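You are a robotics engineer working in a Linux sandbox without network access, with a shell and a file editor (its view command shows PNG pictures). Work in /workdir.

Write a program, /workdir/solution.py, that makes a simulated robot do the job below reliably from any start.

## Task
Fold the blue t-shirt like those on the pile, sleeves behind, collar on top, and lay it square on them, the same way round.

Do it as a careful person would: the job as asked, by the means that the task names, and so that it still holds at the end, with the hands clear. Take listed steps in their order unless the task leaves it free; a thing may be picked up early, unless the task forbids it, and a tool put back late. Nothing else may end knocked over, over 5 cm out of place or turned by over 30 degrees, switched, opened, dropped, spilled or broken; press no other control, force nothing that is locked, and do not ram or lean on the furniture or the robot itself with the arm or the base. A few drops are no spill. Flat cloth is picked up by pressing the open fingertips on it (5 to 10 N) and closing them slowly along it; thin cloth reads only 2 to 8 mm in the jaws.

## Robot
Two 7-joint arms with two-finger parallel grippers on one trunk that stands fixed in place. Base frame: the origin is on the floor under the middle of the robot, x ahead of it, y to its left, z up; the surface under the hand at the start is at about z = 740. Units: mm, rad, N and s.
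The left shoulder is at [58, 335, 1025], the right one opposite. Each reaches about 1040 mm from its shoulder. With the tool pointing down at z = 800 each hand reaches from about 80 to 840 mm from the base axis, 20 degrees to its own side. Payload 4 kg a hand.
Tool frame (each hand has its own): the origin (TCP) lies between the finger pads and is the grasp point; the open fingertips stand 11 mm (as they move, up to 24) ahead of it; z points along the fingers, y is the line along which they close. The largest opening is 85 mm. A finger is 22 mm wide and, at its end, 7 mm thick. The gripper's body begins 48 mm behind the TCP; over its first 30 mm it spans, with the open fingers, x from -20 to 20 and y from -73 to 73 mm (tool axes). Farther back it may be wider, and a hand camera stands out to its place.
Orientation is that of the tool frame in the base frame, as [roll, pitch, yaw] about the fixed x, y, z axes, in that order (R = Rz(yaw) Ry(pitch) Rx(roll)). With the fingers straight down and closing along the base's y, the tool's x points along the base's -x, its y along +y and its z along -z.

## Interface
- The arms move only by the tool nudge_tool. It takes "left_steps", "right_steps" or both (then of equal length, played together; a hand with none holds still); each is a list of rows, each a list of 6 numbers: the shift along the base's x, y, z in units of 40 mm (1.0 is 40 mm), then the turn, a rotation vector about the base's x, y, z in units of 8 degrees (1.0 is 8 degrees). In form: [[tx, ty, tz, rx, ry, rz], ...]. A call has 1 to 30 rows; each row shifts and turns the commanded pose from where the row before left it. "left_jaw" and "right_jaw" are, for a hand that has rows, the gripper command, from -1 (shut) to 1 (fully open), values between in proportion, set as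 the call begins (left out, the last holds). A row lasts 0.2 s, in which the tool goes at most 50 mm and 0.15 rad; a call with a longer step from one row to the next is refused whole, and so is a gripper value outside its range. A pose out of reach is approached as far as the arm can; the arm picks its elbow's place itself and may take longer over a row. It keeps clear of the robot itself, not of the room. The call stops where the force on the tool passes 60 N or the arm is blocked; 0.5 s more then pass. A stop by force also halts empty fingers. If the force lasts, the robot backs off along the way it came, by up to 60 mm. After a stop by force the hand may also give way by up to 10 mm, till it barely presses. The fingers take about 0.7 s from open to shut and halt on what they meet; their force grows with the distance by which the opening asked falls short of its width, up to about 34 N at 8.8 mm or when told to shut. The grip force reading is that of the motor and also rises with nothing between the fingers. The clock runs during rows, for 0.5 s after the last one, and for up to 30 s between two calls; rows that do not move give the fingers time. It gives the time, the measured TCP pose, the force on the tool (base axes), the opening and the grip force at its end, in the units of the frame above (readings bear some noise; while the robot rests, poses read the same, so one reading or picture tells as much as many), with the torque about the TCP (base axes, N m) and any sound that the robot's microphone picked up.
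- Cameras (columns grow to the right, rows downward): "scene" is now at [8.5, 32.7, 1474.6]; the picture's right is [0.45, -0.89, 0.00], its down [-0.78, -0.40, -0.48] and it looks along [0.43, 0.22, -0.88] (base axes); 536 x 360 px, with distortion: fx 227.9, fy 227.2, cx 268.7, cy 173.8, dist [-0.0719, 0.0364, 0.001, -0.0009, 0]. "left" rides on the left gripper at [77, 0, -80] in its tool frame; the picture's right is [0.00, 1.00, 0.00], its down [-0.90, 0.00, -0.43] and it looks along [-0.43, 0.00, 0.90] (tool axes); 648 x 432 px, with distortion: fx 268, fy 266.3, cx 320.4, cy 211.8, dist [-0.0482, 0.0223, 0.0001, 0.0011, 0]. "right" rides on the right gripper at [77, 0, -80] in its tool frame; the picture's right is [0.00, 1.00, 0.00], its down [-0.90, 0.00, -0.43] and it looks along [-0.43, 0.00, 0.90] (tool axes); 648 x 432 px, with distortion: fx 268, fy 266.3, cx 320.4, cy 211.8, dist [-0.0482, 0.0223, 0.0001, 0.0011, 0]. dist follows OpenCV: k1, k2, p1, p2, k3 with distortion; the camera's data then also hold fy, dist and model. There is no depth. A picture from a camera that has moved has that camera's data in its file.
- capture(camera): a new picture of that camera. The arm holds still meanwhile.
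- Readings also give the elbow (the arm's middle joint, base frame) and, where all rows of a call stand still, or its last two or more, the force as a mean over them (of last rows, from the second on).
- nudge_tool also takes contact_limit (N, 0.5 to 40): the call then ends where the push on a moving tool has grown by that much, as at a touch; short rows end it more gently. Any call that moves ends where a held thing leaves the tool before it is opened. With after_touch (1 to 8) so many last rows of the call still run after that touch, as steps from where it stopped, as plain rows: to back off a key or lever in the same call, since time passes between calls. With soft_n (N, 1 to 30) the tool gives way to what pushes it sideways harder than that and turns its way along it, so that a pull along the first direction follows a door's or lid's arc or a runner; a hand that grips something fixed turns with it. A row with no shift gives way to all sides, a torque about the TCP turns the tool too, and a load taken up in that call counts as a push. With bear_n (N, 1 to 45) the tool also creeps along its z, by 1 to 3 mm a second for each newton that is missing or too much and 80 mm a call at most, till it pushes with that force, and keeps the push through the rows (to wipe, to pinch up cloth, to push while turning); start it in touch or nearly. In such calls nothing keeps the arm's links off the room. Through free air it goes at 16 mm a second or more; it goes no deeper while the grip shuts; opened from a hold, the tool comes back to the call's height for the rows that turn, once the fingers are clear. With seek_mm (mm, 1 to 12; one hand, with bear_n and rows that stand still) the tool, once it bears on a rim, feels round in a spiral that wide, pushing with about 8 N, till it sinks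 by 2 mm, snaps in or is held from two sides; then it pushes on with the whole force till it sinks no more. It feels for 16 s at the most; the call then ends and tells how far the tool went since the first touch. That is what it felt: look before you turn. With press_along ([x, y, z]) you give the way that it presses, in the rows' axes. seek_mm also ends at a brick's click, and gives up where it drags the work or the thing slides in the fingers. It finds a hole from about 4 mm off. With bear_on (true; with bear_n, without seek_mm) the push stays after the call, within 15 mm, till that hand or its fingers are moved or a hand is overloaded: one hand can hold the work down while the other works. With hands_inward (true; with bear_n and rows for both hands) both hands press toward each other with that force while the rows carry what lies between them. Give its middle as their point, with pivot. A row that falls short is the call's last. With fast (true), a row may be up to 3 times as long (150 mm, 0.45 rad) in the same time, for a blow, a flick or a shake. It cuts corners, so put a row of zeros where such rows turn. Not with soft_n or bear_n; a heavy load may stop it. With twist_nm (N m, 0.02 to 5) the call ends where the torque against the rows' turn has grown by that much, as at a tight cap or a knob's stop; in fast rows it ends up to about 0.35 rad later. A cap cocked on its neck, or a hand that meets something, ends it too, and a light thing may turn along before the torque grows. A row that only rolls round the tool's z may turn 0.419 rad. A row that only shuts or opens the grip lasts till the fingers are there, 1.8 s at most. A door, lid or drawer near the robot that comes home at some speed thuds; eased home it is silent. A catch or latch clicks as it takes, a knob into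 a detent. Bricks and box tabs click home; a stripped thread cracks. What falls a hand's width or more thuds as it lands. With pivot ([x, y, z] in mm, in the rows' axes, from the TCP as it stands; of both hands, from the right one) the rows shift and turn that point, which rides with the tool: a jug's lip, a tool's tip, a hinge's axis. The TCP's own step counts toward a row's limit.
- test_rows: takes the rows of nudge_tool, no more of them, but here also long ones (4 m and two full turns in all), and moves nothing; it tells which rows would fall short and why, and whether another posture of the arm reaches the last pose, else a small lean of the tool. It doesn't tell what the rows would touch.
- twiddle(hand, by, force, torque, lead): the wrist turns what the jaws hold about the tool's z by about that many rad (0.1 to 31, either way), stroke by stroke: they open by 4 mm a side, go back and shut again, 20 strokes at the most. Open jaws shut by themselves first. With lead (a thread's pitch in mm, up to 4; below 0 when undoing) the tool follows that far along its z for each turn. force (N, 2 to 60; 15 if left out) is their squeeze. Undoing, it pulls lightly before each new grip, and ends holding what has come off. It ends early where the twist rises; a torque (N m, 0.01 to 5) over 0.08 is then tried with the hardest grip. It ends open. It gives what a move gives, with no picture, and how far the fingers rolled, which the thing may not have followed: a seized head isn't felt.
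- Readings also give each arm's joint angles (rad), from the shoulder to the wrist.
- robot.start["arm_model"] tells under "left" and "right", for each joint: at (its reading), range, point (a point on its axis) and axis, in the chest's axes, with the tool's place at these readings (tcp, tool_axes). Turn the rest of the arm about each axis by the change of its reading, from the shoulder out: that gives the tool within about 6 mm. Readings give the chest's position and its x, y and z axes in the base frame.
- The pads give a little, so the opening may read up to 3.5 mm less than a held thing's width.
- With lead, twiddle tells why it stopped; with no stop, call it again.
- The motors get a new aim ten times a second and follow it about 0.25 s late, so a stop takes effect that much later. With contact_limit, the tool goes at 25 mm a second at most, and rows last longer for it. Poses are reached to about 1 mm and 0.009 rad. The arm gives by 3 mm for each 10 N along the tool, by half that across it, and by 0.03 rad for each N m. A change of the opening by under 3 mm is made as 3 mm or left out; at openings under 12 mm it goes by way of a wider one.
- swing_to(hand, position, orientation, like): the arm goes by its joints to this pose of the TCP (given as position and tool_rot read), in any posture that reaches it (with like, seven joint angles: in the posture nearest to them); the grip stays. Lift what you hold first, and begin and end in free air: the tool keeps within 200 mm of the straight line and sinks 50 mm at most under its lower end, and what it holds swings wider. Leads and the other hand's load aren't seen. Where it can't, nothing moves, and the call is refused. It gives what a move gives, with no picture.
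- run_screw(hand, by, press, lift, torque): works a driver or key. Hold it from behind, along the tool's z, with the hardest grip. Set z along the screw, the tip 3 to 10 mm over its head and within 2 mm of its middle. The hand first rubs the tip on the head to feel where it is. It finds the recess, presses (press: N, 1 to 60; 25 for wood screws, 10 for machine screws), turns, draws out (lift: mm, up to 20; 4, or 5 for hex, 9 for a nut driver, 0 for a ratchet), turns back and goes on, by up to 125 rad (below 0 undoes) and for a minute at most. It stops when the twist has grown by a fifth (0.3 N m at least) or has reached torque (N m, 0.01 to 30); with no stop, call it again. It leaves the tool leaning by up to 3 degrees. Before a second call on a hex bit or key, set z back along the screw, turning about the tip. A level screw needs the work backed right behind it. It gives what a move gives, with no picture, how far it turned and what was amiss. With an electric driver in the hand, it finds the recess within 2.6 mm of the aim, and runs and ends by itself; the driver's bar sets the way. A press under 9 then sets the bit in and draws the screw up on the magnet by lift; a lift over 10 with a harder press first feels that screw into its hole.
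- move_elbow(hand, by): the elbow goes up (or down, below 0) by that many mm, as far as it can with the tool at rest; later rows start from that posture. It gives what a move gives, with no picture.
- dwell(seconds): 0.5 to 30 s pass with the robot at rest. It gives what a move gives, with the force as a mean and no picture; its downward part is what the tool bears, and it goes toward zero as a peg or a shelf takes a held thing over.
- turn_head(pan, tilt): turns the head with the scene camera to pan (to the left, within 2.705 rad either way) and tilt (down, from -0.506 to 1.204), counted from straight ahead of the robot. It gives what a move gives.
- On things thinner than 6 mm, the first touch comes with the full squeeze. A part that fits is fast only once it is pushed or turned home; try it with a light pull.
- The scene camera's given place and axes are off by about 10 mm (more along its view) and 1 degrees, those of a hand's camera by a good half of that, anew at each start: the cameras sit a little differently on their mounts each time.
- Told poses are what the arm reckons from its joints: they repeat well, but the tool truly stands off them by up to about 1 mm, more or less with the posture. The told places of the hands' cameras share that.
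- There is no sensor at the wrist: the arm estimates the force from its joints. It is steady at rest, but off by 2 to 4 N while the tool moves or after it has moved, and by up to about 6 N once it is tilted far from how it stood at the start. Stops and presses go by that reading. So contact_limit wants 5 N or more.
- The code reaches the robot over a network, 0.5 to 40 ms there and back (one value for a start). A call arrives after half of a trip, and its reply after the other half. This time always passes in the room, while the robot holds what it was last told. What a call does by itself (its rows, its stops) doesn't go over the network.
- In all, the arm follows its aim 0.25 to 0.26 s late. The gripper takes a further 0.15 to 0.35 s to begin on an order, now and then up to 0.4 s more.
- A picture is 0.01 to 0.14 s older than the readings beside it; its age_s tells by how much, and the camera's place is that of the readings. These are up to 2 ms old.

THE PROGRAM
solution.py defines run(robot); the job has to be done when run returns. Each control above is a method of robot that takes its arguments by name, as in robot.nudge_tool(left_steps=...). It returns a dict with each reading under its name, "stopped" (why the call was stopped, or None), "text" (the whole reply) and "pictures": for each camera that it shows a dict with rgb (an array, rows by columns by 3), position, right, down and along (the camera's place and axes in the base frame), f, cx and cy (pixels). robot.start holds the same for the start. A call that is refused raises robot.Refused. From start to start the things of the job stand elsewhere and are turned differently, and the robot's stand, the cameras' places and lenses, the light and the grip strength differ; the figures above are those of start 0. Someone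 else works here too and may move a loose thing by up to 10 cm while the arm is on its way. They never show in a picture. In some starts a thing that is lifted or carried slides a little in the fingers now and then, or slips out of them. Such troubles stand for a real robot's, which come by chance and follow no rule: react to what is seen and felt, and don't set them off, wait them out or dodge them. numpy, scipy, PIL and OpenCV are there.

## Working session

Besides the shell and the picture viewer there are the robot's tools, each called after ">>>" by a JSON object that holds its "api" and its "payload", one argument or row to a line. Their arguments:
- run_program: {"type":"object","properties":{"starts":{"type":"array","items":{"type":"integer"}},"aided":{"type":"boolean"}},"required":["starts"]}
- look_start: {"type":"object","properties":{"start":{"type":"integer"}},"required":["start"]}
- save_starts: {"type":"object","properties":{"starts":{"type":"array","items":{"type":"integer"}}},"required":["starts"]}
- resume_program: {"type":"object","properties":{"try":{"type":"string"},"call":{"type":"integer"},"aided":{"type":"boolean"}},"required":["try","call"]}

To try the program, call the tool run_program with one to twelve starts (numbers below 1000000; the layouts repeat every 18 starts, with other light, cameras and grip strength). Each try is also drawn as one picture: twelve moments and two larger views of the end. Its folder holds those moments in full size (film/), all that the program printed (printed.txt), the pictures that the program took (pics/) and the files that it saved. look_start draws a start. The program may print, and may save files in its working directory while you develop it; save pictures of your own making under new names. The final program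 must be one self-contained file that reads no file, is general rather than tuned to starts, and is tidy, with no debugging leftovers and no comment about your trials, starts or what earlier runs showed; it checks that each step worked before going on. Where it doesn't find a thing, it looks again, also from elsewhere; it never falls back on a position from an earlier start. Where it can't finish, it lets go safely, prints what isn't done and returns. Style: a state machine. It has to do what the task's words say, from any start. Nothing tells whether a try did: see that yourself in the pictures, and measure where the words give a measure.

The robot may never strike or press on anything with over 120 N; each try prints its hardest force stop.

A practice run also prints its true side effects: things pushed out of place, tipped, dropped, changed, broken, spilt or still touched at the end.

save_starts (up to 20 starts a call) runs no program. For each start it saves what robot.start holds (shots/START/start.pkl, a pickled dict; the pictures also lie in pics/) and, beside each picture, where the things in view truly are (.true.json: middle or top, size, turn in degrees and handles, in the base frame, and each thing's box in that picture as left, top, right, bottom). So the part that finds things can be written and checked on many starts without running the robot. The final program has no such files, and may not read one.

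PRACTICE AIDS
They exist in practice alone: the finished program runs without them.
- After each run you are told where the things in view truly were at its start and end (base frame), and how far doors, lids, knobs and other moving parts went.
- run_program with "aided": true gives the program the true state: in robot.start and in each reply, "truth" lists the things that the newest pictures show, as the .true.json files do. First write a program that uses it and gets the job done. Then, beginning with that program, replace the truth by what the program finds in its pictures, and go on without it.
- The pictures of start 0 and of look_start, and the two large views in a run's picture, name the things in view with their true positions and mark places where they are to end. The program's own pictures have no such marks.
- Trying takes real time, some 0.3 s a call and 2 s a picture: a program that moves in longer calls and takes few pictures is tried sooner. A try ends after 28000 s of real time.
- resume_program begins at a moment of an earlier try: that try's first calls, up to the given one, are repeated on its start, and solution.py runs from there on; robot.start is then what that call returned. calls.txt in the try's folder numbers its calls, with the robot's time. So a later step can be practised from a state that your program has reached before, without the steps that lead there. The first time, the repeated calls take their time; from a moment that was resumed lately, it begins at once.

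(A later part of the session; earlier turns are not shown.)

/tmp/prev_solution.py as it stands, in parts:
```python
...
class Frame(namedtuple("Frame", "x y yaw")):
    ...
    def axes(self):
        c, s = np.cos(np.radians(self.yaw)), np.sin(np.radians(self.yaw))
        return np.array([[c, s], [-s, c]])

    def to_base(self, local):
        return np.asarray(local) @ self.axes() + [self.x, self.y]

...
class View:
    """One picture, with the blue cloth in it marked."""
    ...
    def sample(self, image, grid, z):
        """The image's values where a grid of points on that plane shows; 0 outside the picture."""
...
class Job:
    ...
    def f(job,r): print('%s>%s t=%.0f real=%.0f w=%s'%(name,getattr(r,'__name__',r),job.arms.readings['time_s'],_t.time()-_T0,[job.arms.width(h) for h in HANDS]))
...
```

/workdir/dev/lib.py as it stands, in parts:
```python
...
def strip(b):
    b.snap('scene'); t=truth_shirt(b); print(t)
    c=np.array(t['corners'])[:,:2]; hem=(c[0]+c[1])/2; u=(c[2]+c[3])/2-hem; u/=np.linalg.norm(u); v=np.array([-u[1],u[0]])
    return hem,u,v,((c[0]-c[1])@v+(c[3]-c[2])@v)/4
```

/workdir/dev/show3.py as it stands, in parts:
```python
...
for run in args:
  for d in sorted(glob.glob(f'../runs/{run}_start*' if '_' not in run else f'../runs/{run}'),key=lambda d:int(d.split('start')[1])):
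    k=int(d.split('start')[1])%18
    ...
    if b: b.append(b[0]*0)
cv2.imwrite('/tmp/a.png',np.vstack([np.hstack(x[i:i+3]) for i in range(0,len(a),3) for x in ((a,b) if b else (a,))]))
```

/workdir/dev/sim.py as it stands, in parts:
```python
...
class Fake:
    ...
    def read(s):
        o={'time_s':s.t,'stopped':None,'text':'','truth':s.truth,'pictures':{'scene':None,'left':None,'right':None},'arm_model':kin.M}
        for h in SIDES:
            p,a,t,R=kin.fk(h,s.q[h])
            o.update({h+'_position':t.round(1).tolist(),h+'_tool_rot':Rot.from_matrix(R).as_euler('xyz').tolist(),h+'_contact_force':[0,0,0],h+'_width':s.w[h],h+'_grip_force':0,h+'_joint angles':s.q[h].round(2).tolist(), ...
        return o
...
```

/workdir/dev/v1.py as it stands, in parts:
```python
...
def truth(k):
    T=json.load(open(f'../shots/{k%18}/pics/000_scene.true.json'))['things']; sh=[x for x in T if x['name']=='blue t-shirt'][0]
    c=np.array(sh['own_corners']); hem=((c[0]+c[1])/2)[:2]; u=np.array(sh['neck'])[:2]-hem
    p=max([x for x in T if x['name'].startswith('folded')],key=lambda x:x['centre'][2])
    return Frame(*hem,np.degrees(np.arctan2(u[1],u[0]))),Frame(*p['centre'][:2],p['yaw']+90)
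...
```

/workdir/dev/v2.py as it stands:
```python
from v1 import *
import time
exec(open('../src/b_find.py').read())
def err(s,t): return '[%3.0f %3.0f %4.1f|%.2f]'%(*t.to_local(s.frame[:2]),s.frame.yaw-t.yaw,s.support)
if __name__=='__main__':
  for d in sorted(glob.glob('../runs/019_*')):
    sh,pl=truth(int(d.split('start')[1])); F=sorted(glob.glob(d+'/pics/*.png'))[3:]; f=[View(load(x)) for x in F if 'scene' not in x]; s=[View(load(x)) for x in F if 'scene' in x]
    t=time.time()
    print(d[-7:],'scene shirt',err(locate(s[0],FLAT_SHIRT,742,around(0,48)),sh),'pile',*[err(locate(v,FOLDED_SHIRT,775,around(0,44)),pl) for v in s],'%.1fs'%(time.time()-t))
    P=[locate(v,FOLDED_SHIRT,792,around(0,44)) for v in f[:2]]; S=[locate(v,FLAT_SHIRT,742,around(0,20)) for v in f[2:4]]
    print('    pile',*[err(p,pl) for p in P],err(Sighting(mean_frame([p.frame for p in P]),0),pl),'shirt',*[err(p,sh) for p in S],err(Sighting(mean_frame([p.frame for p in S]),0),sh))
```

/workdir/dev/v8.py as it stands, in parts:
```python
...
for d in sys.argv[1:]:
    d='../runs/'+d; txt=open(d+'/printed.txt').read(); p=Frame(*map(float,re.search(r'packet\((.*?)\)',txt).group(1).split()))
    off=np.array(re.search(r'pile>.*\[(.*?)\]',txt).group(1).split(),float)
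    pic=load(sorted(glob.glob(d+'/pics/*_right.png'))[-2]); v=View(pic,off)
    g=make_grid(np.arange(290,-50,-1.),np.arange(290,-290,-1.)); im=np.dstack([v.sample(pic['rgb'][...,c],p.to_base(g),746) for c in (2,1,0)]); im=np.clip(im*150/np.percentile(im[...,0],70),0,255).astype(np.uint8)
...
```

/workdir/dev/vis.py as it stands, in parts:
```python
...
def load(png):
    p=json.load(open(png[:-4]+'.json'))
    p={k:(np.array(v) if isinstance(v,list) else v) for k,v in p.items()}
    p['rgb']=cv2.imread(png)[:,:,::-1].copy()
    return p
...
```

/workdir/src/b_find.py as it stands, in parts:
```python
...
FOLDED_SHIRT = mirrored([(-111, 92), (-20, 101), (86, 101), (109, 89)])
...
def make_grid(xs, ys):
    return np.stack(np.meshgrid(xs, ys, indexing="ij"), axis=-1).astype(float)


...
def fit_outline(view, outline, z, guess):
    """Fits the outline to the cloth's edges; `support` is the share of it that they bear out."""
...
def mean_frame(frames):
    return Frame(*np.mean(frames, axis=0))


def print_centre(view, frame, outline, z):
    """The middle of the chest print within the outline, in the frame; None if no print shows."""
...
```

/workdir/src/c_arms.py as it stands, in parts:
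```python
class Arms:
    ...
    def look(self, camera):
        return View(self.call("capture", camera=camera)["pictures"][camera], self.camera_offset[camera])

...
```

```bash
cd /workdir/dev; cat > meas.py <<'EOF'
"""edges of the laid shirt in the true pile frame, from the last hand picture, camera offset removed"""
from v2 import *
import sys
T=[]
for run in sys.argv[1:]:
  for d in sorted(glob.glob(f'../runs/{run}_start*'),key=lambda d:int(d.split('start')[1])):
    k=int(d.split('start')[1]); sh,pl=truth(k); P=[load(x) for x in sorted(glob.glob(d+'/pics/*_right.png'))[1:]]
    if len(P)!=6: print(k,'pictures',len(P)); continue
    R=[View(p) for p in P[1:3]]; f=[fit_outline(v,FOLDED_SHIRT,793,pl).frame for v in R]
    v=View(P[-1],R[0].axes[:,:2]@np.subtract(mean_frame(f),f[0])[:2])
    g=make_grid(np.arange(160,-160,-1.),np.arange(160,-160,-1.)); c=v.sample(v.cloth,pl.to_base(g),815)>.5
    lo,hi=g[c].min(0),g[c].max(0); body=np.percentile(g[c],[2,98],axis=0)
    rect=cv2.minAreaRect(g[c].astype(np.float32)); ang=(rect[2]+45)%90-45
    print(k,'edge off near/far %+.0f %+.0f right/left %+.0f %+.0f'%(lo[0]+122,hi[0]-122,lo[1]+107.5,hi[1]-107.5),'size',(hi-lo).astype(int),'fill %.2f'%(c.sum()/np.prod(hi-lo)),'turn %.1f'%ang,'print %.0f'%print_centre(v,pl,FOLDED_SHIRT,818)[1],open(d+'/printed.txt').read().strip()[:80])
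    im=np.dstack([v.sample(P[-1]['rgb'][...,i],pl.to_base(g),815) for i in (2,1,0)]); im=np.clip(im*150/np.median(im[...,0][c]),0,255).astype(np.uint8)
    for e,col in ((0,(0,255,0)),(25,(0,0,255)),(-25,(0,0,255))): cv2.rectangle(im,(160-107-e,160-122-e),(160+107+e,160+122+e),col,1)
    cv2.putText(im,str(k),(2,12),0,.5,(0,0,0),1); T.append(im)
while len(T)%4: T.append(T[0]*0)
cv2.imwrite('/tmp/a.png',np.vstack([np.hstack(T[i:i+4]) for i in range(0,len(T),4)]))
EOF
python3 meas.py 032; for s in 3014 3023; do diff <(cut -d' ' -f4- ../runs/032_start$s/calls.txt) <(cut -d' ' -f4- ../runs/032_start3012/calls.txt); done; sed -n 24,32p ../runs/032_start3014/calls.txt;  sed -n 46,53p ../runs/032_start3014/calls.txt
```

```text
3012 edge off near/far +0 +9 right/left +2 +6 size [253 218] fill 0.92 turn -0.6 print -3 
3014 edge off near/far -2 +6 right/left -8 -0 size [252 223] fill 0.92 turn 0.0 print -4 
3020 edge off near/far -5 +8 right/left +2 -4 size [257 209] fill 0.91 turn -0.4 print -6 
3021 edge off near/far +3 +12 right/left -2 -0 size [253 217] fill 0.89 turn -1.1 print -9 
3022 edge off near/far -3 +4 right/left +2 -2 size [251 211] fill 0.91 turn 0.0 print -5 
3023 edge off near/far -8 +1 right/left -4 +2 size [253 221] fill 0.88 turn -1.4 print -3 
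3024 edge off near/far +0 +13 right/left -0 +4 size [257 220] fill 0.89 turn -2.3 print -2 
3025 edge off near/far -4 +6 right/left -6 +2 size [254 222] fill 0.88 turn -2.9 print -4 
3029 edge off near/far -3 +13 right/left -10 +4 size [260 228] fill 0.91 turn 0.3 print -7 
3030 edge off near/far +1 +14 right/left -0 +2 size [257 218] fill 0.92 turn -0.8 print -1 
3032 edge off near/far -2 +4 right/left -4 +0 size [250 219] fill 0.91 turn -1.3 print -2 
3048 edge off near/far -8 +14 right/left -2 +4 size [266 220] fill 0.89 turn -1.7 print -7 
49d48
< nudge_tool
49d48
< nudge_tool
24 50.3 s nudge_tool
25 54.2 s nudge_tool
26 55.5 s nudge_tool
27 57.6 s nudge_tool
28 60.4 s swing_to
29 65.5 s swing_to
30 66.6 s turn_head
31 66.6 s capture
32 71.4 s nudge_tool
46 99.8 s nudge_tool
47 101.0 s nudge_tool
48 103.3 s nudge_tool
49 104.0 s nudge_tool
50 108.6 s swing_to
51 111.8 s nudge_tool
52 114.0 s nudge_tool
53 115.0 s nudge_tool
```

View /tmp/a.png

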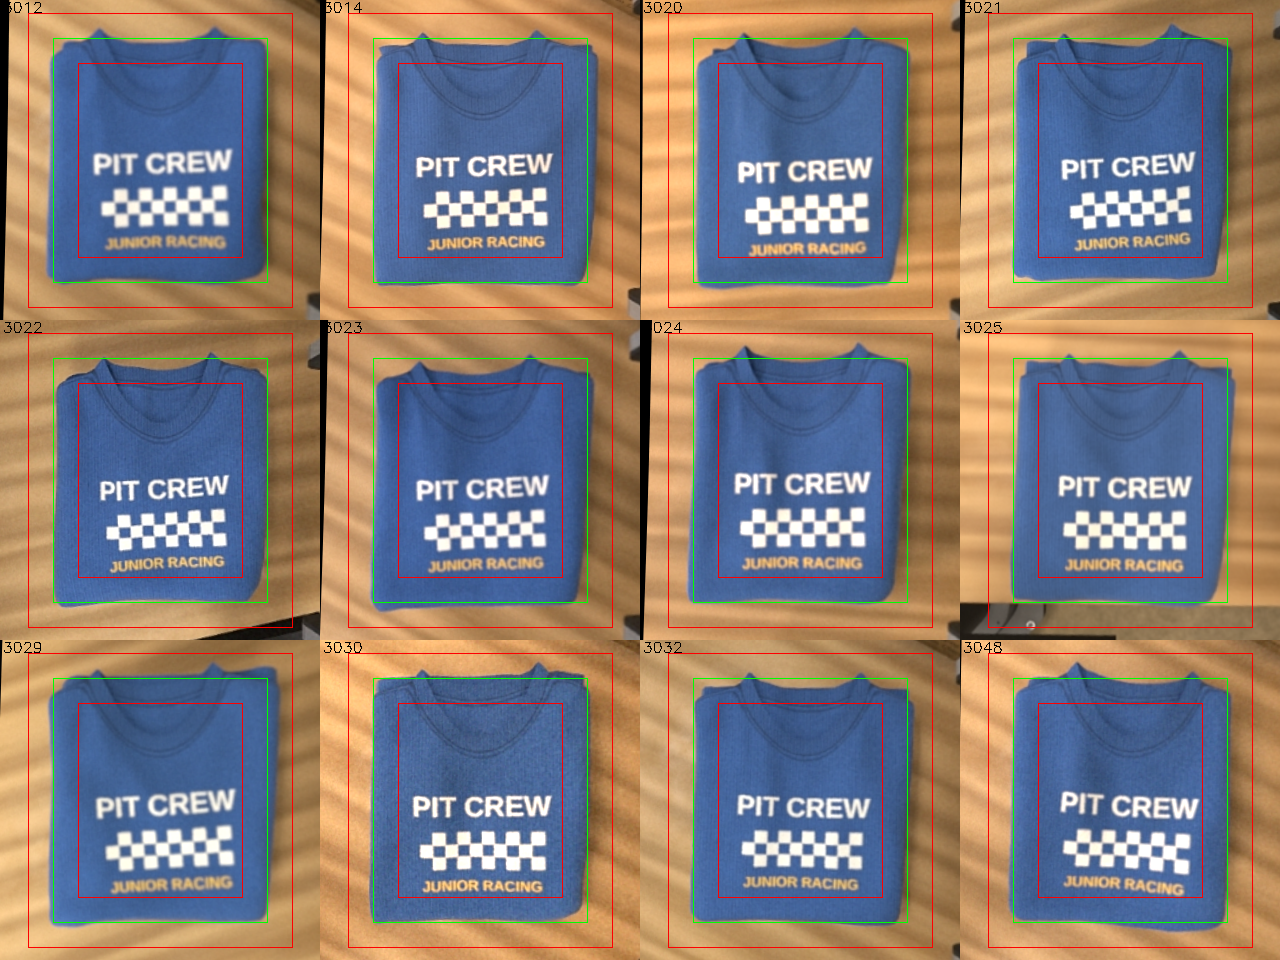

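```bash
cd /workdir; cmp solution.py dev/solution_032.py && echo same; wc -l solution.py; python3 -m py_compile solution.py && echo compiles; grep -n -i -E "truth|open\(|imwrite|pickle|\.save|debug|trial|TODO" solution.py; ls runs | tail -15
```

```text
same
673 solution.py
compiles
031_start2009
031_start2010
031_start2011
032_start3012
032_start3014
032_start3020
032_start3021
032_start3022
032_start3023
032_start3024
032_start3025
032_start3029
032_start3030
032_start3032
032_start3048
```

```bash
cd /workdir; cat solution.py | head -c 29000
```

```text
"""Folds the blue t-shirt and lays it on the pile.

The shirt is pinched across its middle, lifted and laid down with the hem
half underneath.  It is then pinched along its left fold line, lifted, and laid
on the pile in a Z, which turns first the right and then the left side under.

Lengths are in mm and angles in degrees, unless a name says otherwise.
"""
from collections import namedtuple
from contextlib import suppress

import cv2
import numpy as np
from scipy.optimize import least_squares
from scipy.spatial.transform import Rotation

# The robot.
HANDS = ("left", "right")
SIDE = {"left": 1, "right": -1}
SHOULDER = {"left": np.array([58, 335, 1025]), "right": np.array([58, -335, 1025])}
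FINGERS_DOWN = Rotation.from_euler("xyz", [180, 0, 180], degrees=True)
WRIST_TO_TCP = 310
ARM_SPAN = 708
FULL_OPENING = 85
TABLE_Z = 740


class Trouble(Exception):
    """A step did not work out."""


class Pose(namedtuple("Pose", "position rotation")):
    def raised(self, height):
        return Pose(self.position + [0, 0, height], self.rotation)


def turn(axis, angle):
    return Rotation.from_euler(axis, angle, degrees=True)


class Frame(namedtuple("Frame", "x y yaw")):
    """Where a garment lies: `along` runs toward its collar, `across` to the left of that."""

    def axes(self):
        c, s = np.cos(np.radians(self.yaw)), np.sin(np.radians(self.yaw))
        return np.array([[c, s], [-s, c]])

    def to_base(self, local):
        return np.asarray(local) @ self.axes() + [self.x, self.y]

    def to_local(self, xy):
        return (np.asarray(xy) - [self.x, self.y]) @ self.axes().T

    def point(self, along, across, z):
        return np.append(self.to_base([along, across]), z)

    def shifted(self, along):
        return Frame(*self.to_base([along, 0]), self.yaw)

    def distance(self, other):
        """How far apart the two frames put a point 150 mm from the origin, at most."""
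        return np.hypot(self.x - other.x, self.y - other.y) + 150 * abs(np.radians(self.yaw - other.yaw))

    def hand(self, spin=0, pitch=0, roll=0):
        """Fingers down and spun, then leaned toward the collar (pitch) and to the right (roll)."""
        return turn("z", self.yaw) * turn("x", -roll) * turn("y", -pitch) * turn("z", spin) * FINGERS_DOWN


BASE = Frame(0, 0, 0)


def tips_at(point, rotation, opening=0):
    """The tool pose that puts the fingertips at the point."""
    ahead = np.interp(opening, [15, 35, 46, 60, 72, 85], [24, 22.8, 21.4, 18.8, 15.5, 11])
    return Pose(point - rotation.apply([0, 0, ahead]), rotation)


def edge_at(point, rotation, opening=0):
    """As tips_at, but raised so that the lowest edge of leaning fingertips is at the point's height."""
    return tips_at(point + [0, 0, 11 * abs(rotation.as_matrix()[2, 0])], rotation, opening)


def camera_above(frame, z, spin):
    """The tool pose from which a hand camera looks straight down on the frame's origin."""
    rotation = turn("z", frame.yaw + spin) * turn("y", 12) * FINGERS_DOWN
    return Pose(frame.point(0, 0, z) - rotation.apply([77, 0, -80]), rotation)


class View:
    """One picture, with the blue cloth in it marked."""

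    def __init__(self, picture, offset=(0, 0, 0)):
        self.axes = np.array([picture["right"], picture["down"], picture["along"]], float)
        self.position = np.array(picture["position"], float) + offset @ self.axes
        self.lens = np.array([[picture["f"], 0, picture["cx"]], [0, picture["fy"], picture["cy"]], [0, 0, 1]])
        self.distortion = np.array(picture["dist"], float)
        rgb = cv2.GaussianBlur(np.asarray(picture["rgb"], np.float32), (0, 0), 0.7)
        blueness = (rgb[..., 2] - rgb[..., 0]) / (rgb.sum(axis=2) + 30)
        bluish = blueness[blueness > 0.12]
        cloth_level = np.median(bluish) if len(bluish) > 200 else 0.25    # follows the camera's colour cast
        self.blue = blueness > cloth_level - 0.15
        self.wood = (blueness < cloth_level - 0.3) | (rgb[..., 0] > 245)    # glare washes the wood's colour out
        contours = cv2.findContours(self.blue.astype(np.uint8), cv2.RETR_EXTERNAL, cv2.CHAIN_APPROX_NONE)[0]
        self.contours = [contour for contour in contours if cv2.contourArea(contour) > 100]
        self.cloth = cv2.drawContours(np.zeros(self.blue.shape, np.uint8), self.contours, -1, 1, cv2.FILLED) > 0

    def to_plane(self, pixels, z):
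        """Where the rays through the pixels meet the level plane at height z."""
        ideal = cv2.undistortPoints(np.asarray(pixels, float).reshape(-1, 1, 2), self.lens, self.distortion)
        rays = np.column_stack([ideal.reshape(-1, 2), np.ones(len(ideal))]) @ self.axes
        return self.position[:2] + rays[:, :2] * ((z - self.position[2]) / np.minimum(rays[:, 2:], -0.05))

    def sample(self, image, grid, z):
        """The image's values where a grid of points on that plane shows; 0 outside the picture."""
        seen = (np.insert(grid.reshape(-1, 2), 2, z, axis=1) - self.position) @ self.axes.T
        ahead = seen[:, 2] > 0.4 * np.linalg.norm(seen, axis=1)
        seen[~ahead] = [0, 0, 1]
        pixels = cv2.projectPoints(seen, np.zeros(3), np.zeros(3), self.lens, self.distortion)[0]
        pixels[~ahead] = -10
        return cv2.remap(image.astype(np.float32), pixels.reshape(grid.shape).astype(np.float32), None,
                         cv2.INTER_LINEAR)

    def edges(self, z):
        """Points of the plane at height z where cloth borders on the bare table."""
        if not self.contours:
            return np.empty((0, 2))
        pixels = np.vstack(self.contours).reshape(-1, 2)
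        by_wood = cv2.dilate((self.wood & ~self.cloth).astype(np.uint8), np.ones((7, 7), np.uint8))
        by_wood[[0, -1]] = by_wood[:, [0, -1]] = 0
        pixels = pixels[by_wood[pixels[:, 1], pixels[:, 0]] > 0]
        return self.to_plane(pixels, z) if len(pixels) else np.empty((0, 2))


def mirrored(left_half):
    """A closed outline from its left half, given as (along, across) from the near to the far end."""
    half = np.array(left_half, float)
    return np.vstack([half, half[::-1] * [1, -1], half[:1]])


# The shirt spread out (from the middle of its hem), folded across (from the fold) and folded up (from its middle).
FLAT_SHIRT = mirrored([(0, 178), (291, 178), (279, 217), (375, 277), (447, 165), (484, 68), (498, 54), (483, 32)])
PACKET = mirrored([(0, 176), (235, 176)])
FOLDED_SHIRT = mirrored([(-111, 92), (-20, 101), (86, 101), (109, 89)])
PILE_SIZE = np.array([244, 215])

Sighting = namedtuple("Sighting", "frame support")


def outline_distance(points, outline):
    start, side = outline[:-1], np.diff(outline, axis=0)
    offset = points[:, None] - start
    share = np.clip((offset * side).sum(axis=2) / (side * side).sum(axis=1), 0, 1)
    return np.linalg.norm(offset - share[..., None] * side, axis=2).min(axis=1)


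def make_grid(xs, ys):
    return np.stack(np.meshgrid(xs, ys, indexing="ij"), axis=-1).astype(float)


def search(view, outline, z, cell=6):
    """The rough place on the table where the outline best parts cloth from wood."""
    grid = make_grid(np.arange(0, 1100, cell), np.arange(-950, 750, cell))
    evidence = view.sample(np.where(view.cloth, 1, -1 * view.wood), grid, z)
    middle = (outline.min(axis=0) + outline.max(axis=0)) / 2
    radius = int(np.linalg.norm(outline - middle, axis=1).max() / cell) + 7
    best = (-np.inf, None)
    for yaw in range(-44, 45, 4):
        corners = Frame(0, 0, yaw).to_base(outline - middle) / cell + radius
        inside = np.zeros((2 * radius + 1,) * 2, np.uint8)
        cv2.fillPoly(inside, [np.rint(corners[:, ::-1]).astype(np.int32)], 1)
        rim = cv2.dilate(inside, np.ones((11, 11), np.uint8)) - inside
        score = cv2.filter2D(evidence, -1, (inside / inside.sum() - rim / rim.sum()).astype(np.float32),
                             borderType=cv2.BORDER_CONSTANT)
        if score.max() > best[0]:
            place = grid[np.unravel_index(score.argmax(), score.shape)]
            best = (score.max(), Frame(*place, yaw).shifted(-middle[0]))
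    return best[1]


def fit_outline(view, outline, z, guess):
    """Fits the outline to the cloth's edges; `support` is the share of it that they bear out."""
    edges, nadir = view.edges(z), view.position[:2]

    def local(fit, points):
        return Frame(*fit[:3]).to_local(nadir + (points - nadir) * (1 + fit[3] / 100))

    fit = np.append(guess, 0)
    for tolerance in (35, 20, 12, 7):
        near = edges[outline_distance(local(fit, edges), outline) < tolerance]
        if len(near) < 30:
            return Sighting(Frame(*fit[:3]), 0)
        fit = least_squares(lambda p: np.append(outline_distance(local(p, near), outline), 2 * p[3]), fit,
                            loss="soft_l1", f_scale=3).x
    marks = np.vstack([np.linspace(a, b, int(np.linalg.norm(b - a) / 10) + 1, endpoint=False)
                       for a, b in zip(outline, outline[1:])])
    gaps = np.linalg.norm(marks[:, None] - local(fit, edges), axis=2).min(axis=1)
    return Sighting(Frame(*fit[:3]), np.mean(gaps < 9))


def locate(view, outline, z):
    return fit_outline(view, outline, z, search(view, outline, z))


def mean_frame(frames):
    return Frame(*np.mean(frames, axis=0))


def print_centre(view, frame, outline, z):
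    """The middle of the chest print within the outline, in the frame; None if no print shows."""
    pixels = np.argwhere(view.cloth & ~view.blue)[:, ::-1]
    if len(pixels) < 200:
        return None
    points = frame.to_local(view.to_plane(pixels, z))
    points = points[((points > outline.min(axis=0) + 12) & (points < outline.max(axis=0) - 12)).all(axis=1)]
    return np.percentile(points, [3, 97], axis=0).mean(axis=0) if len(points) >= 200 else None


def shows_new_cloth(view, earlier):
    """Whether cloth shows where an earlier picture from the same place had none."""
    margin = cv2.dilate(earlier.cloth.astype(np.uint8), np.ones((5, 5), np.uint8))
    return np.count_nonzero(view.cloth & (margin == 0)) > 60


def measure_packet(view, guess):
    """The packet's frame: its fold from the near edge, its middle from the print.  None if it is not there."""
    sighting = fit_outline(view, PACKET, TABLE_Z + 6, guess)
    points = sighting.frame.to_local(view.edges(TABLE_Z + 6))
    fold = points[(np.abs(points[:, 0]) < 25) & (np.abs(points[:, 1]) < 135)]
    chest = print_centre(view, sighting.frame, PACKET, TABLE_Z + 6)
    if sighting.support < 0.4 or len(fold) < 50 or chest is None:
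        return None
    slope, offset = np.polyfit(fold[:, 1] - chest[1], fold[:, 0], 1)
    return Frame(*sighting.frame.to_base([offset, chest[1]]), sighting.frame.yaw - np.degrees(np.arctan(slope)))


def track_pile(view, earlier, frame, z, cell=3):
    """Where the pile that an earlier picture from the same place showed at `frame` is now; None if unclear."""
    half, roam = 141, 135
    reach = np.arange(-half - roam, half + roam + 1, cell)
    now = view.sample(view.blue, make_grid(reach, reach) + [frame.x, frame.y], z)
    window = make_grid(*[np.arange(-half, half + 1, cell)] * 2)
    best = (0.8, None)
    for angle in range(-30, 31, 2):
        before = earlier.sample(earlier.blue, Frame(frame.x, frame.y, -angle).to_base(window), z)
        score = cv2.matchTemplate(now, before, cv2.TM_CCOEFF_NORMED)
        if score.max() > best[0]:
            shift = np.array(np.unravel_index(score.argmax(), score.shape)) * cell - roam
            best = (score.max(), Frame(*np.add(frame, [*shift, angle])))
    return best[1]


def faults_on_pile(view, pile, z):
    """What is wrong with the topmost shirt, seen from above."""
    grid = make_grid(*[np.arange(-171, 172, 3)] * 2)
    covered = view.sample(view.cloth, pile.to_base(grid), z) > 0.5
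    if not covered.any():
        return ["nothing is to be seen on the pile"]
    low, high = grid[covered].min(axis=0), grid[covered].max(axis=0)
    faults = []
    if np.abs([low + PILE_SIZE / 2, high - PILE_SIZE / 2, high - low - PILE_SIZE]).max() > 25:
        faults.append("its edges are over 25 mm off the pile's")
    if covered.sum() * 9 < 0.82 * np.prod(high - low):
        faults.append("it is not square")
    chest = print_centre(view, pile, FOLDED_SHIRT, z)
    if chest is None or abs(chest[1]) > 25 or chest[0] > 0:
        faults.append("its front does not show in the middle")
    return faults


class Arms:
    """Moves the hands along paths; a path is a list of {hand: Pose}."""

    def __init__(self, robot):
        self.robot = robot
        self.readings = dict(robot.start)
        self.camera_offset = {camera: np.zeros(3) for camera in ("scene", *HANDS)}    # in each camera's axes

    def call(self, name, **arguments):
        try:
            reply = getattr(self.robot, name)(**arguments)
        except self.robot.Refused as refusal:
            raise Trouble(f"{name} was refused: {refusal}") from refusal
        self.readings.update(reply)
        return reply

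    def pose(self, hand):
        return Pose(np.array(self.readings[hand + "_position"], float),
                    Rotation.from_euler("xyz", self.readings[hand + "_tool_rot"]))

    def width(self, hand):
        return self.readings[hand + "_width"]

    def look(self, camera):
        return View(self.call("capture", camera=camera)["pictures"][camera], self.camera_offset[camera])

    def rows(self, path, step, step_rad=0.14):
        """The rows of nudge_tool for the path, by hand."""
        here = {hand: self.pose(hand) for hand in path[0]}
        rows = {hand: [] for hand in here}
        for goal in path:
            shift = {hand: goal[hand].position - here[hand].position for hand in here}
            spin = {hand: (goal[hand].rotation * here[hand].rotation.inv()).as_rotvec() for hand in here}
            count = int(max(max(np.linalg.norm(shift[hand]) / step, np.linalg.norm(spin[hand]) / step_rad)
                            for hand in here)) + 1
            for hand in here:
                row = np.append(shift[hand] / 40, np.degrees(spin[hand]) / 8) / count
                rows[hand] += [row.tolist()] * count
            here = goal
        return rows

    def follow(self, path, step=48, opening=None, **options):
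        """Plays the path at `step` mm a row and makes sure that the hands have arrived."""
        rows = self.rows(path, step)
        if opening is not None:
            options.update({hand + "_jaw": jaw(opening) for hand in rows})
        for first in range(0, len(next(iter(rows.values()))), 30):
            steps = {hand + "_steps": rows[hand][first:first + 30] for hand in rows}
            reply = self.call("nudge_tool", **steps, **options)
            if reply["stopped"]:
                raise Trouble(f"a move was stopped: {reply['stopped']}")
        for hand, goal in path[-1].items():
            miss = np.linalg.norm(self.pose(hand).position - goal.position)
            if miss > 15:
                raise Trouble(f"the {hand} hand fell {miss:.0f} mm short")

    def swing(self, hand, pose, joints):
        """Takes the arm to the pose in the posture of `joints`; where no way is found, starts from higher up."""
        goal = {"hand": hand, "position": pose.position.tolist(), "orientation": pose.rotation.as_euler("xyz").tolist()}
        for _ in range(3):
            with suppress(Trouble):
                return self.call("swing_to", like=joints, **goal)
            self.follow([{hand: self.pose(hand).raised(35)}])
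        raise Trouble(f"the {hand} arm found no way to its place")

    def set_jaws(self, hands, opening, rise=0.0, count=1, **options):
        steps = {hand + "_steps": [[0, 0, rise / 40, 0, 0, 0]] * count for hand in hands}
        self.call("nudge_tool", **steps, **{hand + "_jaw": jaw(opening) for hand in hands}, **options)


def jaw(opening):
    return 2 * opening / FULL_OPENING - 1


# The folds.
CROSS_FOLD = 247                            # from the hem
CROSS_GRIP = 152                            # to each side of the middle
SIDE_GRIP = {"left": 28, "right": 204}      # from the cross fold, for each hand
SIDE_FOLD = {"left": 117, "right": 107}     # to the left of the middle, for each hand
SIDE_SPIN = {"left": 0, "right": 180}       # keeps the cameras outside the pair of hands
SIDE_PITCH = 12
FOLD_ON_PILE = -123                         # where the cross fold goes, from the pile's middle
PINCH_OPENING = 50


def cross_grip(frame, along, height, across=CROSS_GRIP, pitch=0, opening=0):
    """Both hands side by side on a line across the shirt, their jaws closing lengthwise."""
    return {hand: edge_at(frame.point(along, SIDE[hand] * across, TABLE_Z + height),
                          frame.hand(90 * SIDE[hand], pitch), opening) for hand in HANDS}


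def cross_legs(shirt, place):
    """(mm a row, path) for lifting the shirt by its middle and drawing it down flat at the place."""
    taut = CROSS_GRIP + 5
    return [(30, [cross_grip(shirt, CROSS_FOLD, 60, taut), cross_grip(shirt, CROSS_FOLD, 275, taut),
                  cross_grip(place, 290, 270, taut, 23)]),
            (24, [cross_grip(place, 275, 222, taut, 23), cross_grip(place, 60, 35, taut, 23),
                  cross_grip(place, 15, 12, taut, 23)])]


def cross_retreat(place):
    return [cross_grip(place, 0, 45, CROSS_GRIP + 5, 23), cross_grip(place, 70, 200, CROSS_GRIP + 30)]


def side_grip(packet, height, opening=0):
    """Both hands one behind the other on the left fold line, their jaws closing crosswise."""
    return {hand: edge_at(packet.point(SIDE_GRIP[hand], SIDE_FOLD[hand], TABLE_Z + height),
                          packet.hand(SIDE_SPIN[hand], SIDE_PITCH), opening) for hand in HANDS}


def side_carry(frame, across, z, rolls, left_pitch=SIDE_PITCH, slope=0):
    """Both hands holding the left fold line taut; the far one is higher by `slope`."""
    pitches = {"left": left_pitch, "right": SIDE_PITCH}
    return {hand: tips_at(frame.point(SIDE_GRIP[hand] - 2 * SIDE[hand], across[hand], z - SIDE[hand] * slope / 2),
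                          frame.hand(SIDE_SPIN[hand], pitches[hand], rolls[hand])) for hand in HANDS}


def side_lift(packet):
    """Peels the packet off the table, moving right so that it is not dragged."""
    def at(right, height, roll, slope):
        across = {hand: SIDE_FOLD[hand] - right for hand in HANDS}
        return side_carry(packet, across, TABLE_Z + height, {"left": roll, "right": 0}, slope=slope)
    return [at(15, 60, 0, 0), at(130, 210, 18, 4), at(240, 350, 45, 12)]


class ZLay:
    """The paths that lay the hanging packet on the pile.

    Its lower end is trailed to the right over the pile, which turns the right
    side under.  The hands then go back to the left and down, spreading the top
    layer and tucking in the left side, which hangs below them.  The left hand
    leans far over, to reach the pile and to keep its arm off the right one.
    """

    def __init__(self, pile, top_z):
        self.frame, self.top_z = pile.shifted(FOLD_ON_PILE), top_z
        farthest = self.frame.point(SIDE_GRIP["left"], -72, top_z) - SHOULDER["left"]
        bearing = np.degrees(np.arctan2(farthest[0], -farthest[1]))
        self.pitch = np.clip(bearing - pile.yaw, 0, 18)
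        styles = [(roll, turning) for turning in range(-93, -47, 5) for roll in (62, 70, 78)]
        for self.roll, self.turning in styles:
            if all(in_reach(self.at(self.turning, height)) for height in (250, 195)):
                break

    def at(self, across, height, settled=0.0, upright=0):
        """`settled` blends from the hands' attitude in the air (0) to that of the release (1)."""
        def blend(air, release):
            return air + settled * (release - air)
        return side_carry(self.frame, {"left": across + blend(11, 10), "right": across + blend(4, 0)},
                          self.top_z + height, {"left": self.roll - blend(upright, 9), "right": blend(20, 35)},
                          blend(self.pitch, SIDE_PITCH), blend(15, 0))

    def legs(self):
        """(mm a row, path) for each leg up to the release."""
        return [(28, [self.at(125, 300, upright=7), self.at(75, 256, upright=7)]),
                (22, [self.at(self.turning, 250)]),
                (20, [self.at(self.turning, 195)]),
                (20, [self.at(-50, 152), self.at(17, 88, 0.25), self.at(57, 53, 0.7),
                      self.at(77, 28, 1), self.at(83, 22, 1)])]

    def retreat(self):
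        return [self.at(113, 50, 1), self.at(200, 230, upright=25)]


def in_reach(poses):
    return all(np.linalg.norm(pose.position - pose.rotation.apply([0, 0, WRIST_TO_TCP]) - SHOULDER[hand]) < ARM_SPAN
               for hand, pose in poses.items())


# Where the hands wait, out of the scene camera's way, and the arms' joint angles there (rad).
# The left elbow stands far out, so that its wrist can lean to the right without winding up.
PARKED = {"left": (Pose(BASE.point(470, 440, 970), BASE.hand(45)), [-0.95, 1.15, -1.75, 1.7, 1.15, 1.75, 1.7]),
          "right": (Pose(BASE.point(580, -330, 1100), BASE.hand(-60)), [-0.15, 0.53, -0.31, 1.0, 0.15, 1.63, 2.0])}
HEAD_POSES_RAD = [(-0.2, 1.05), (-0.5, 1.0), (0.15, 1.0)]
CLOTH_Z = TABLE_Z + 2
PILE_OUTLINE_Z = TABLE_Z + 35       # where the pile's outline shows in the scene camera's slanting view
PATS = [(-105, -80), (-105, -30), (-105, 35), (-100, 85)]    # from the pile's middle
PINCH_FORCES_N = (5, 7, 9)
ATTEMPTS = 5


class Job:
    """The state machine: each state does one step, checks it and returns the next state."""

    def __init__(self, robot):
        self.arms = Arms(robot)
        self.visits = {}
        self.scene = None             # the scene picture of the last survey
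        self.pile_in_scene = None     # the pile as that picture places it
        self.pile = None              # the pile as the hand camera places it
        self.pile_top = None
        self.shirt = None
        self.packet = None            # the shirt once it is folded across
        self.left_to_do = "the shirt is not folded"

    def run(self):
        state = self.survey
        while state:
            try:
                self.visits[state] = self.visits.get(state, 0) + 1
                if self.visits[state] > (2 * ATTEMPTS if state == self.survey else ATTEMPTS):
                    raise Trouble(f"too many attempts at {state.__name__}")
                state = state()
            except Trouble as trouble:
                state = self.give_up(trouble)

    # States.

    def survey(self):
        """Finds the pile and the shirt with the scene camera."""
        self.park()
        for pan, tilt in HEAD_POSES_RAD:
            self.arms.call("turn_head", pan=pan, tilt=tilt)
            scene = self.arms.look("scene")
            pile = locate(scene, FOLDED_SHIRT, PILE_OUTLINE_Z)
            shirt = locate(scene, PACKET if self.packet else FLAT_SHIRT, CLOTH_Z)
            if min(pile.support, shirt.support) > 0.4:
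                break
        else:
            raise Trouble("the pile or the shirt is not to be seen")
        if self.packet:
            self.packet = shirt.frame
        else:
            self.shirt = shirt.frame
        if self.pile:
            tracked = track_pile(scene, self.scene, self.pile_in_scene, PILE_OUTLINE_Z) or pile.frame
            if tracked.distance(self.pile_in_scene) > 10:
                self.pile = None
        self.scene, self.pile_in_scene = scene, pile.frame
        return self.next_grip() if self.pile else self.measure_pile

    def measure_pile(self):
        """Looks at the pile from above, twice and turned half round, which also tells the camera's offset."""
        rough = self.pile_in_scene
        self.arms.follow([{"right": camera_above(rough, TABLE_Z + 410, -90)}], opening=FULL_OPENING)
        rough = locate(self.arms.look("right"), FOLDED_SHIRT, TABLE_Z + 50)
        if rough.support < 0.6:
            return self.survey
        self.pile_top = self.pile_top or self.feel_height(rough.frame)
        if not self.pile_top:
            return self.survey
        frames = []
        for spins in ([-90], [-180, -270]):
            self.arms.follow([{"right": camera_above(rough.frame, self.pile_top + 350, spin)} for spin in spins],
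                             opening=FULL_OPENING)
            view = self.arms.look("right")
            sighting = fit_outline(view, FOLDED_SHIRT, self.pile_top - 10, rough.frame)
            if sighting.support < 0.7:
                return self.survey
            chest = print_centre(view, sighting.frame, FOLDED_SHIRT, self.pile_top)
            if chest is not None and chest[0] > -15:
                raise Trouble("the pile's collar does not point away from the robot")
            frames.append(sighting.frame)
        if frames[0].distance(frames[1]) > 45:
            return self.survey
        self.pile = mean_frame(frames)
        self.arms.camera_offset["right"] += view.axes[:, :2] @ np.subtract(self.pile, frames[-1])[:2]
        self.park()
        return self.next_grip()

    def grip_across(self):
        """Pinches the flat shirt on the line of the cross fold."""
        self.arms.follow([cross_grip(self.shirt, CROSS_FOLD, 200)], opening=FULL_OPENING)
        halves = [fit_outline(self.arms.look(hand), FLAT_SHIRT, CLOTH_Z, self.shirt) for hand in HANDS]
        if min(half.support for half in halves) < 0.33:
            return self.survey
        self.shirt = mean_frame([half.frame for half in halves])
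        held = self.pinch(lambda height: cross_grip(self.shirt, CROSS_FOLD, height + 3, opening=PINCH_OPENING))
        return self.fold_across if held else self.survey

    def fold_across(self):
        """Lifts the shirt, so that it hangs double, and lays it down beside the pile, front up."""
        place = Frame(392, np.clip(self.pile.y + 425, 70, 120), -22)
        for step, path in cross_legs(self.shirt, place):
            self.carry(path, step)
        self.arms.set_jaws(HANDS, 35, rise=0.2)
        self.arms.follow(cross_retreat(place), 40)
        self.packet = place
        self.left_to_do = "the shirt's sides are not folded, and it is not on the pile"
        return self.survey

    def grip_side(self):
        """Pinches all layers of the packet on the line of the left fold."""
        self.arms.follow([{"right": camera_above(self.packet.shifted(120), TABLE_Z + 380, 180)}], opening=FULL_OPENING)
        packet = measure_packet(self.arms.look("right"), self.packet)
        if packet is None:
            return self.survey
        self.packet = packet
        self.arms.follow([side_grip(packet, 120)])
        held = self.pinch(lambda height: side_grip(packet, height + 6, PINCH_OPENING))
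        return self.lay_on_pile if held else self.survey

    def lay_on_pile(self):
        """Lifts the packet and lays it on the pile with both sides turned under."""
        self.carry(side_lift(self.packet), 30)
        self.follow_pile()
        lay = ZLay(self.pile, self.pile_top)
        for step, path in lay.legs():
            self.carry(path, step)
        self.arms.set_jaws(HANDS, 30, rise=4)
        self.left_to_do = "the shirt is on the pile, but not smoothed and checked"
        self.arms.follow(lay.retreat(), 35)
        self.park(["left"])
        return self.pat

    def pat(self):
        """Presses down the thick near edge, where the folds cross."""
        rotation = self.pile.hand(-90, pitch=-12)
        for spot in PATS:
            above, down = ({"right": tips_at(self.pile.point(*spot, self.pile_top + height), rotation)}
                           for height in (85, 8))
            self.arms.follow([above], opening=0)
            self.arms.follow([down, above], 25)
        return self.inspect

    def inspect(self):
        """Checks from above that the shirt lies square on the pile, front up."""
        self.arms.follow([{"right": camera_above(self.pile, self.pile_top + 350, -90)}], opening=FULL_OPENING)
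        faults = faults_on_pile(self.arms.look("right"), self.pile, self.pile_top + 16)
        if faults:
            print(f"Not done: the shirt is on the pile, but {' and '.join(faults)}.")
        self.left_to_do = "the hands are not parked"
        self.park()

    def give_up(self, trouble):
        """Sets down what the hands hold, takes them clear and tells what is left."""
        print(f"Not done: {self.left_to_do}; {trouble}.")
        for step in (self.set_down, self.open_and_rise, self.park):
            with suppress(Trouble):
                step()

    # Steps that the states share.

    def next_grip(self):
        return self.grip_side if self.packet else self.grip_across

    def park(self, hands=HANDS):
        for hand in hands:
            pose, joints = PARKED[hand]
            if np.abs(np.subtract(self.arms.readings[hand + "_joint angles"], joints)).max() > 0.2:
                self.arms.swing(hand, pose, joints)

    def feel_height(self, pile):
        """The height of the pile's top, by a light touch; None if nothing is there."""
        above = {"right": tips_
```

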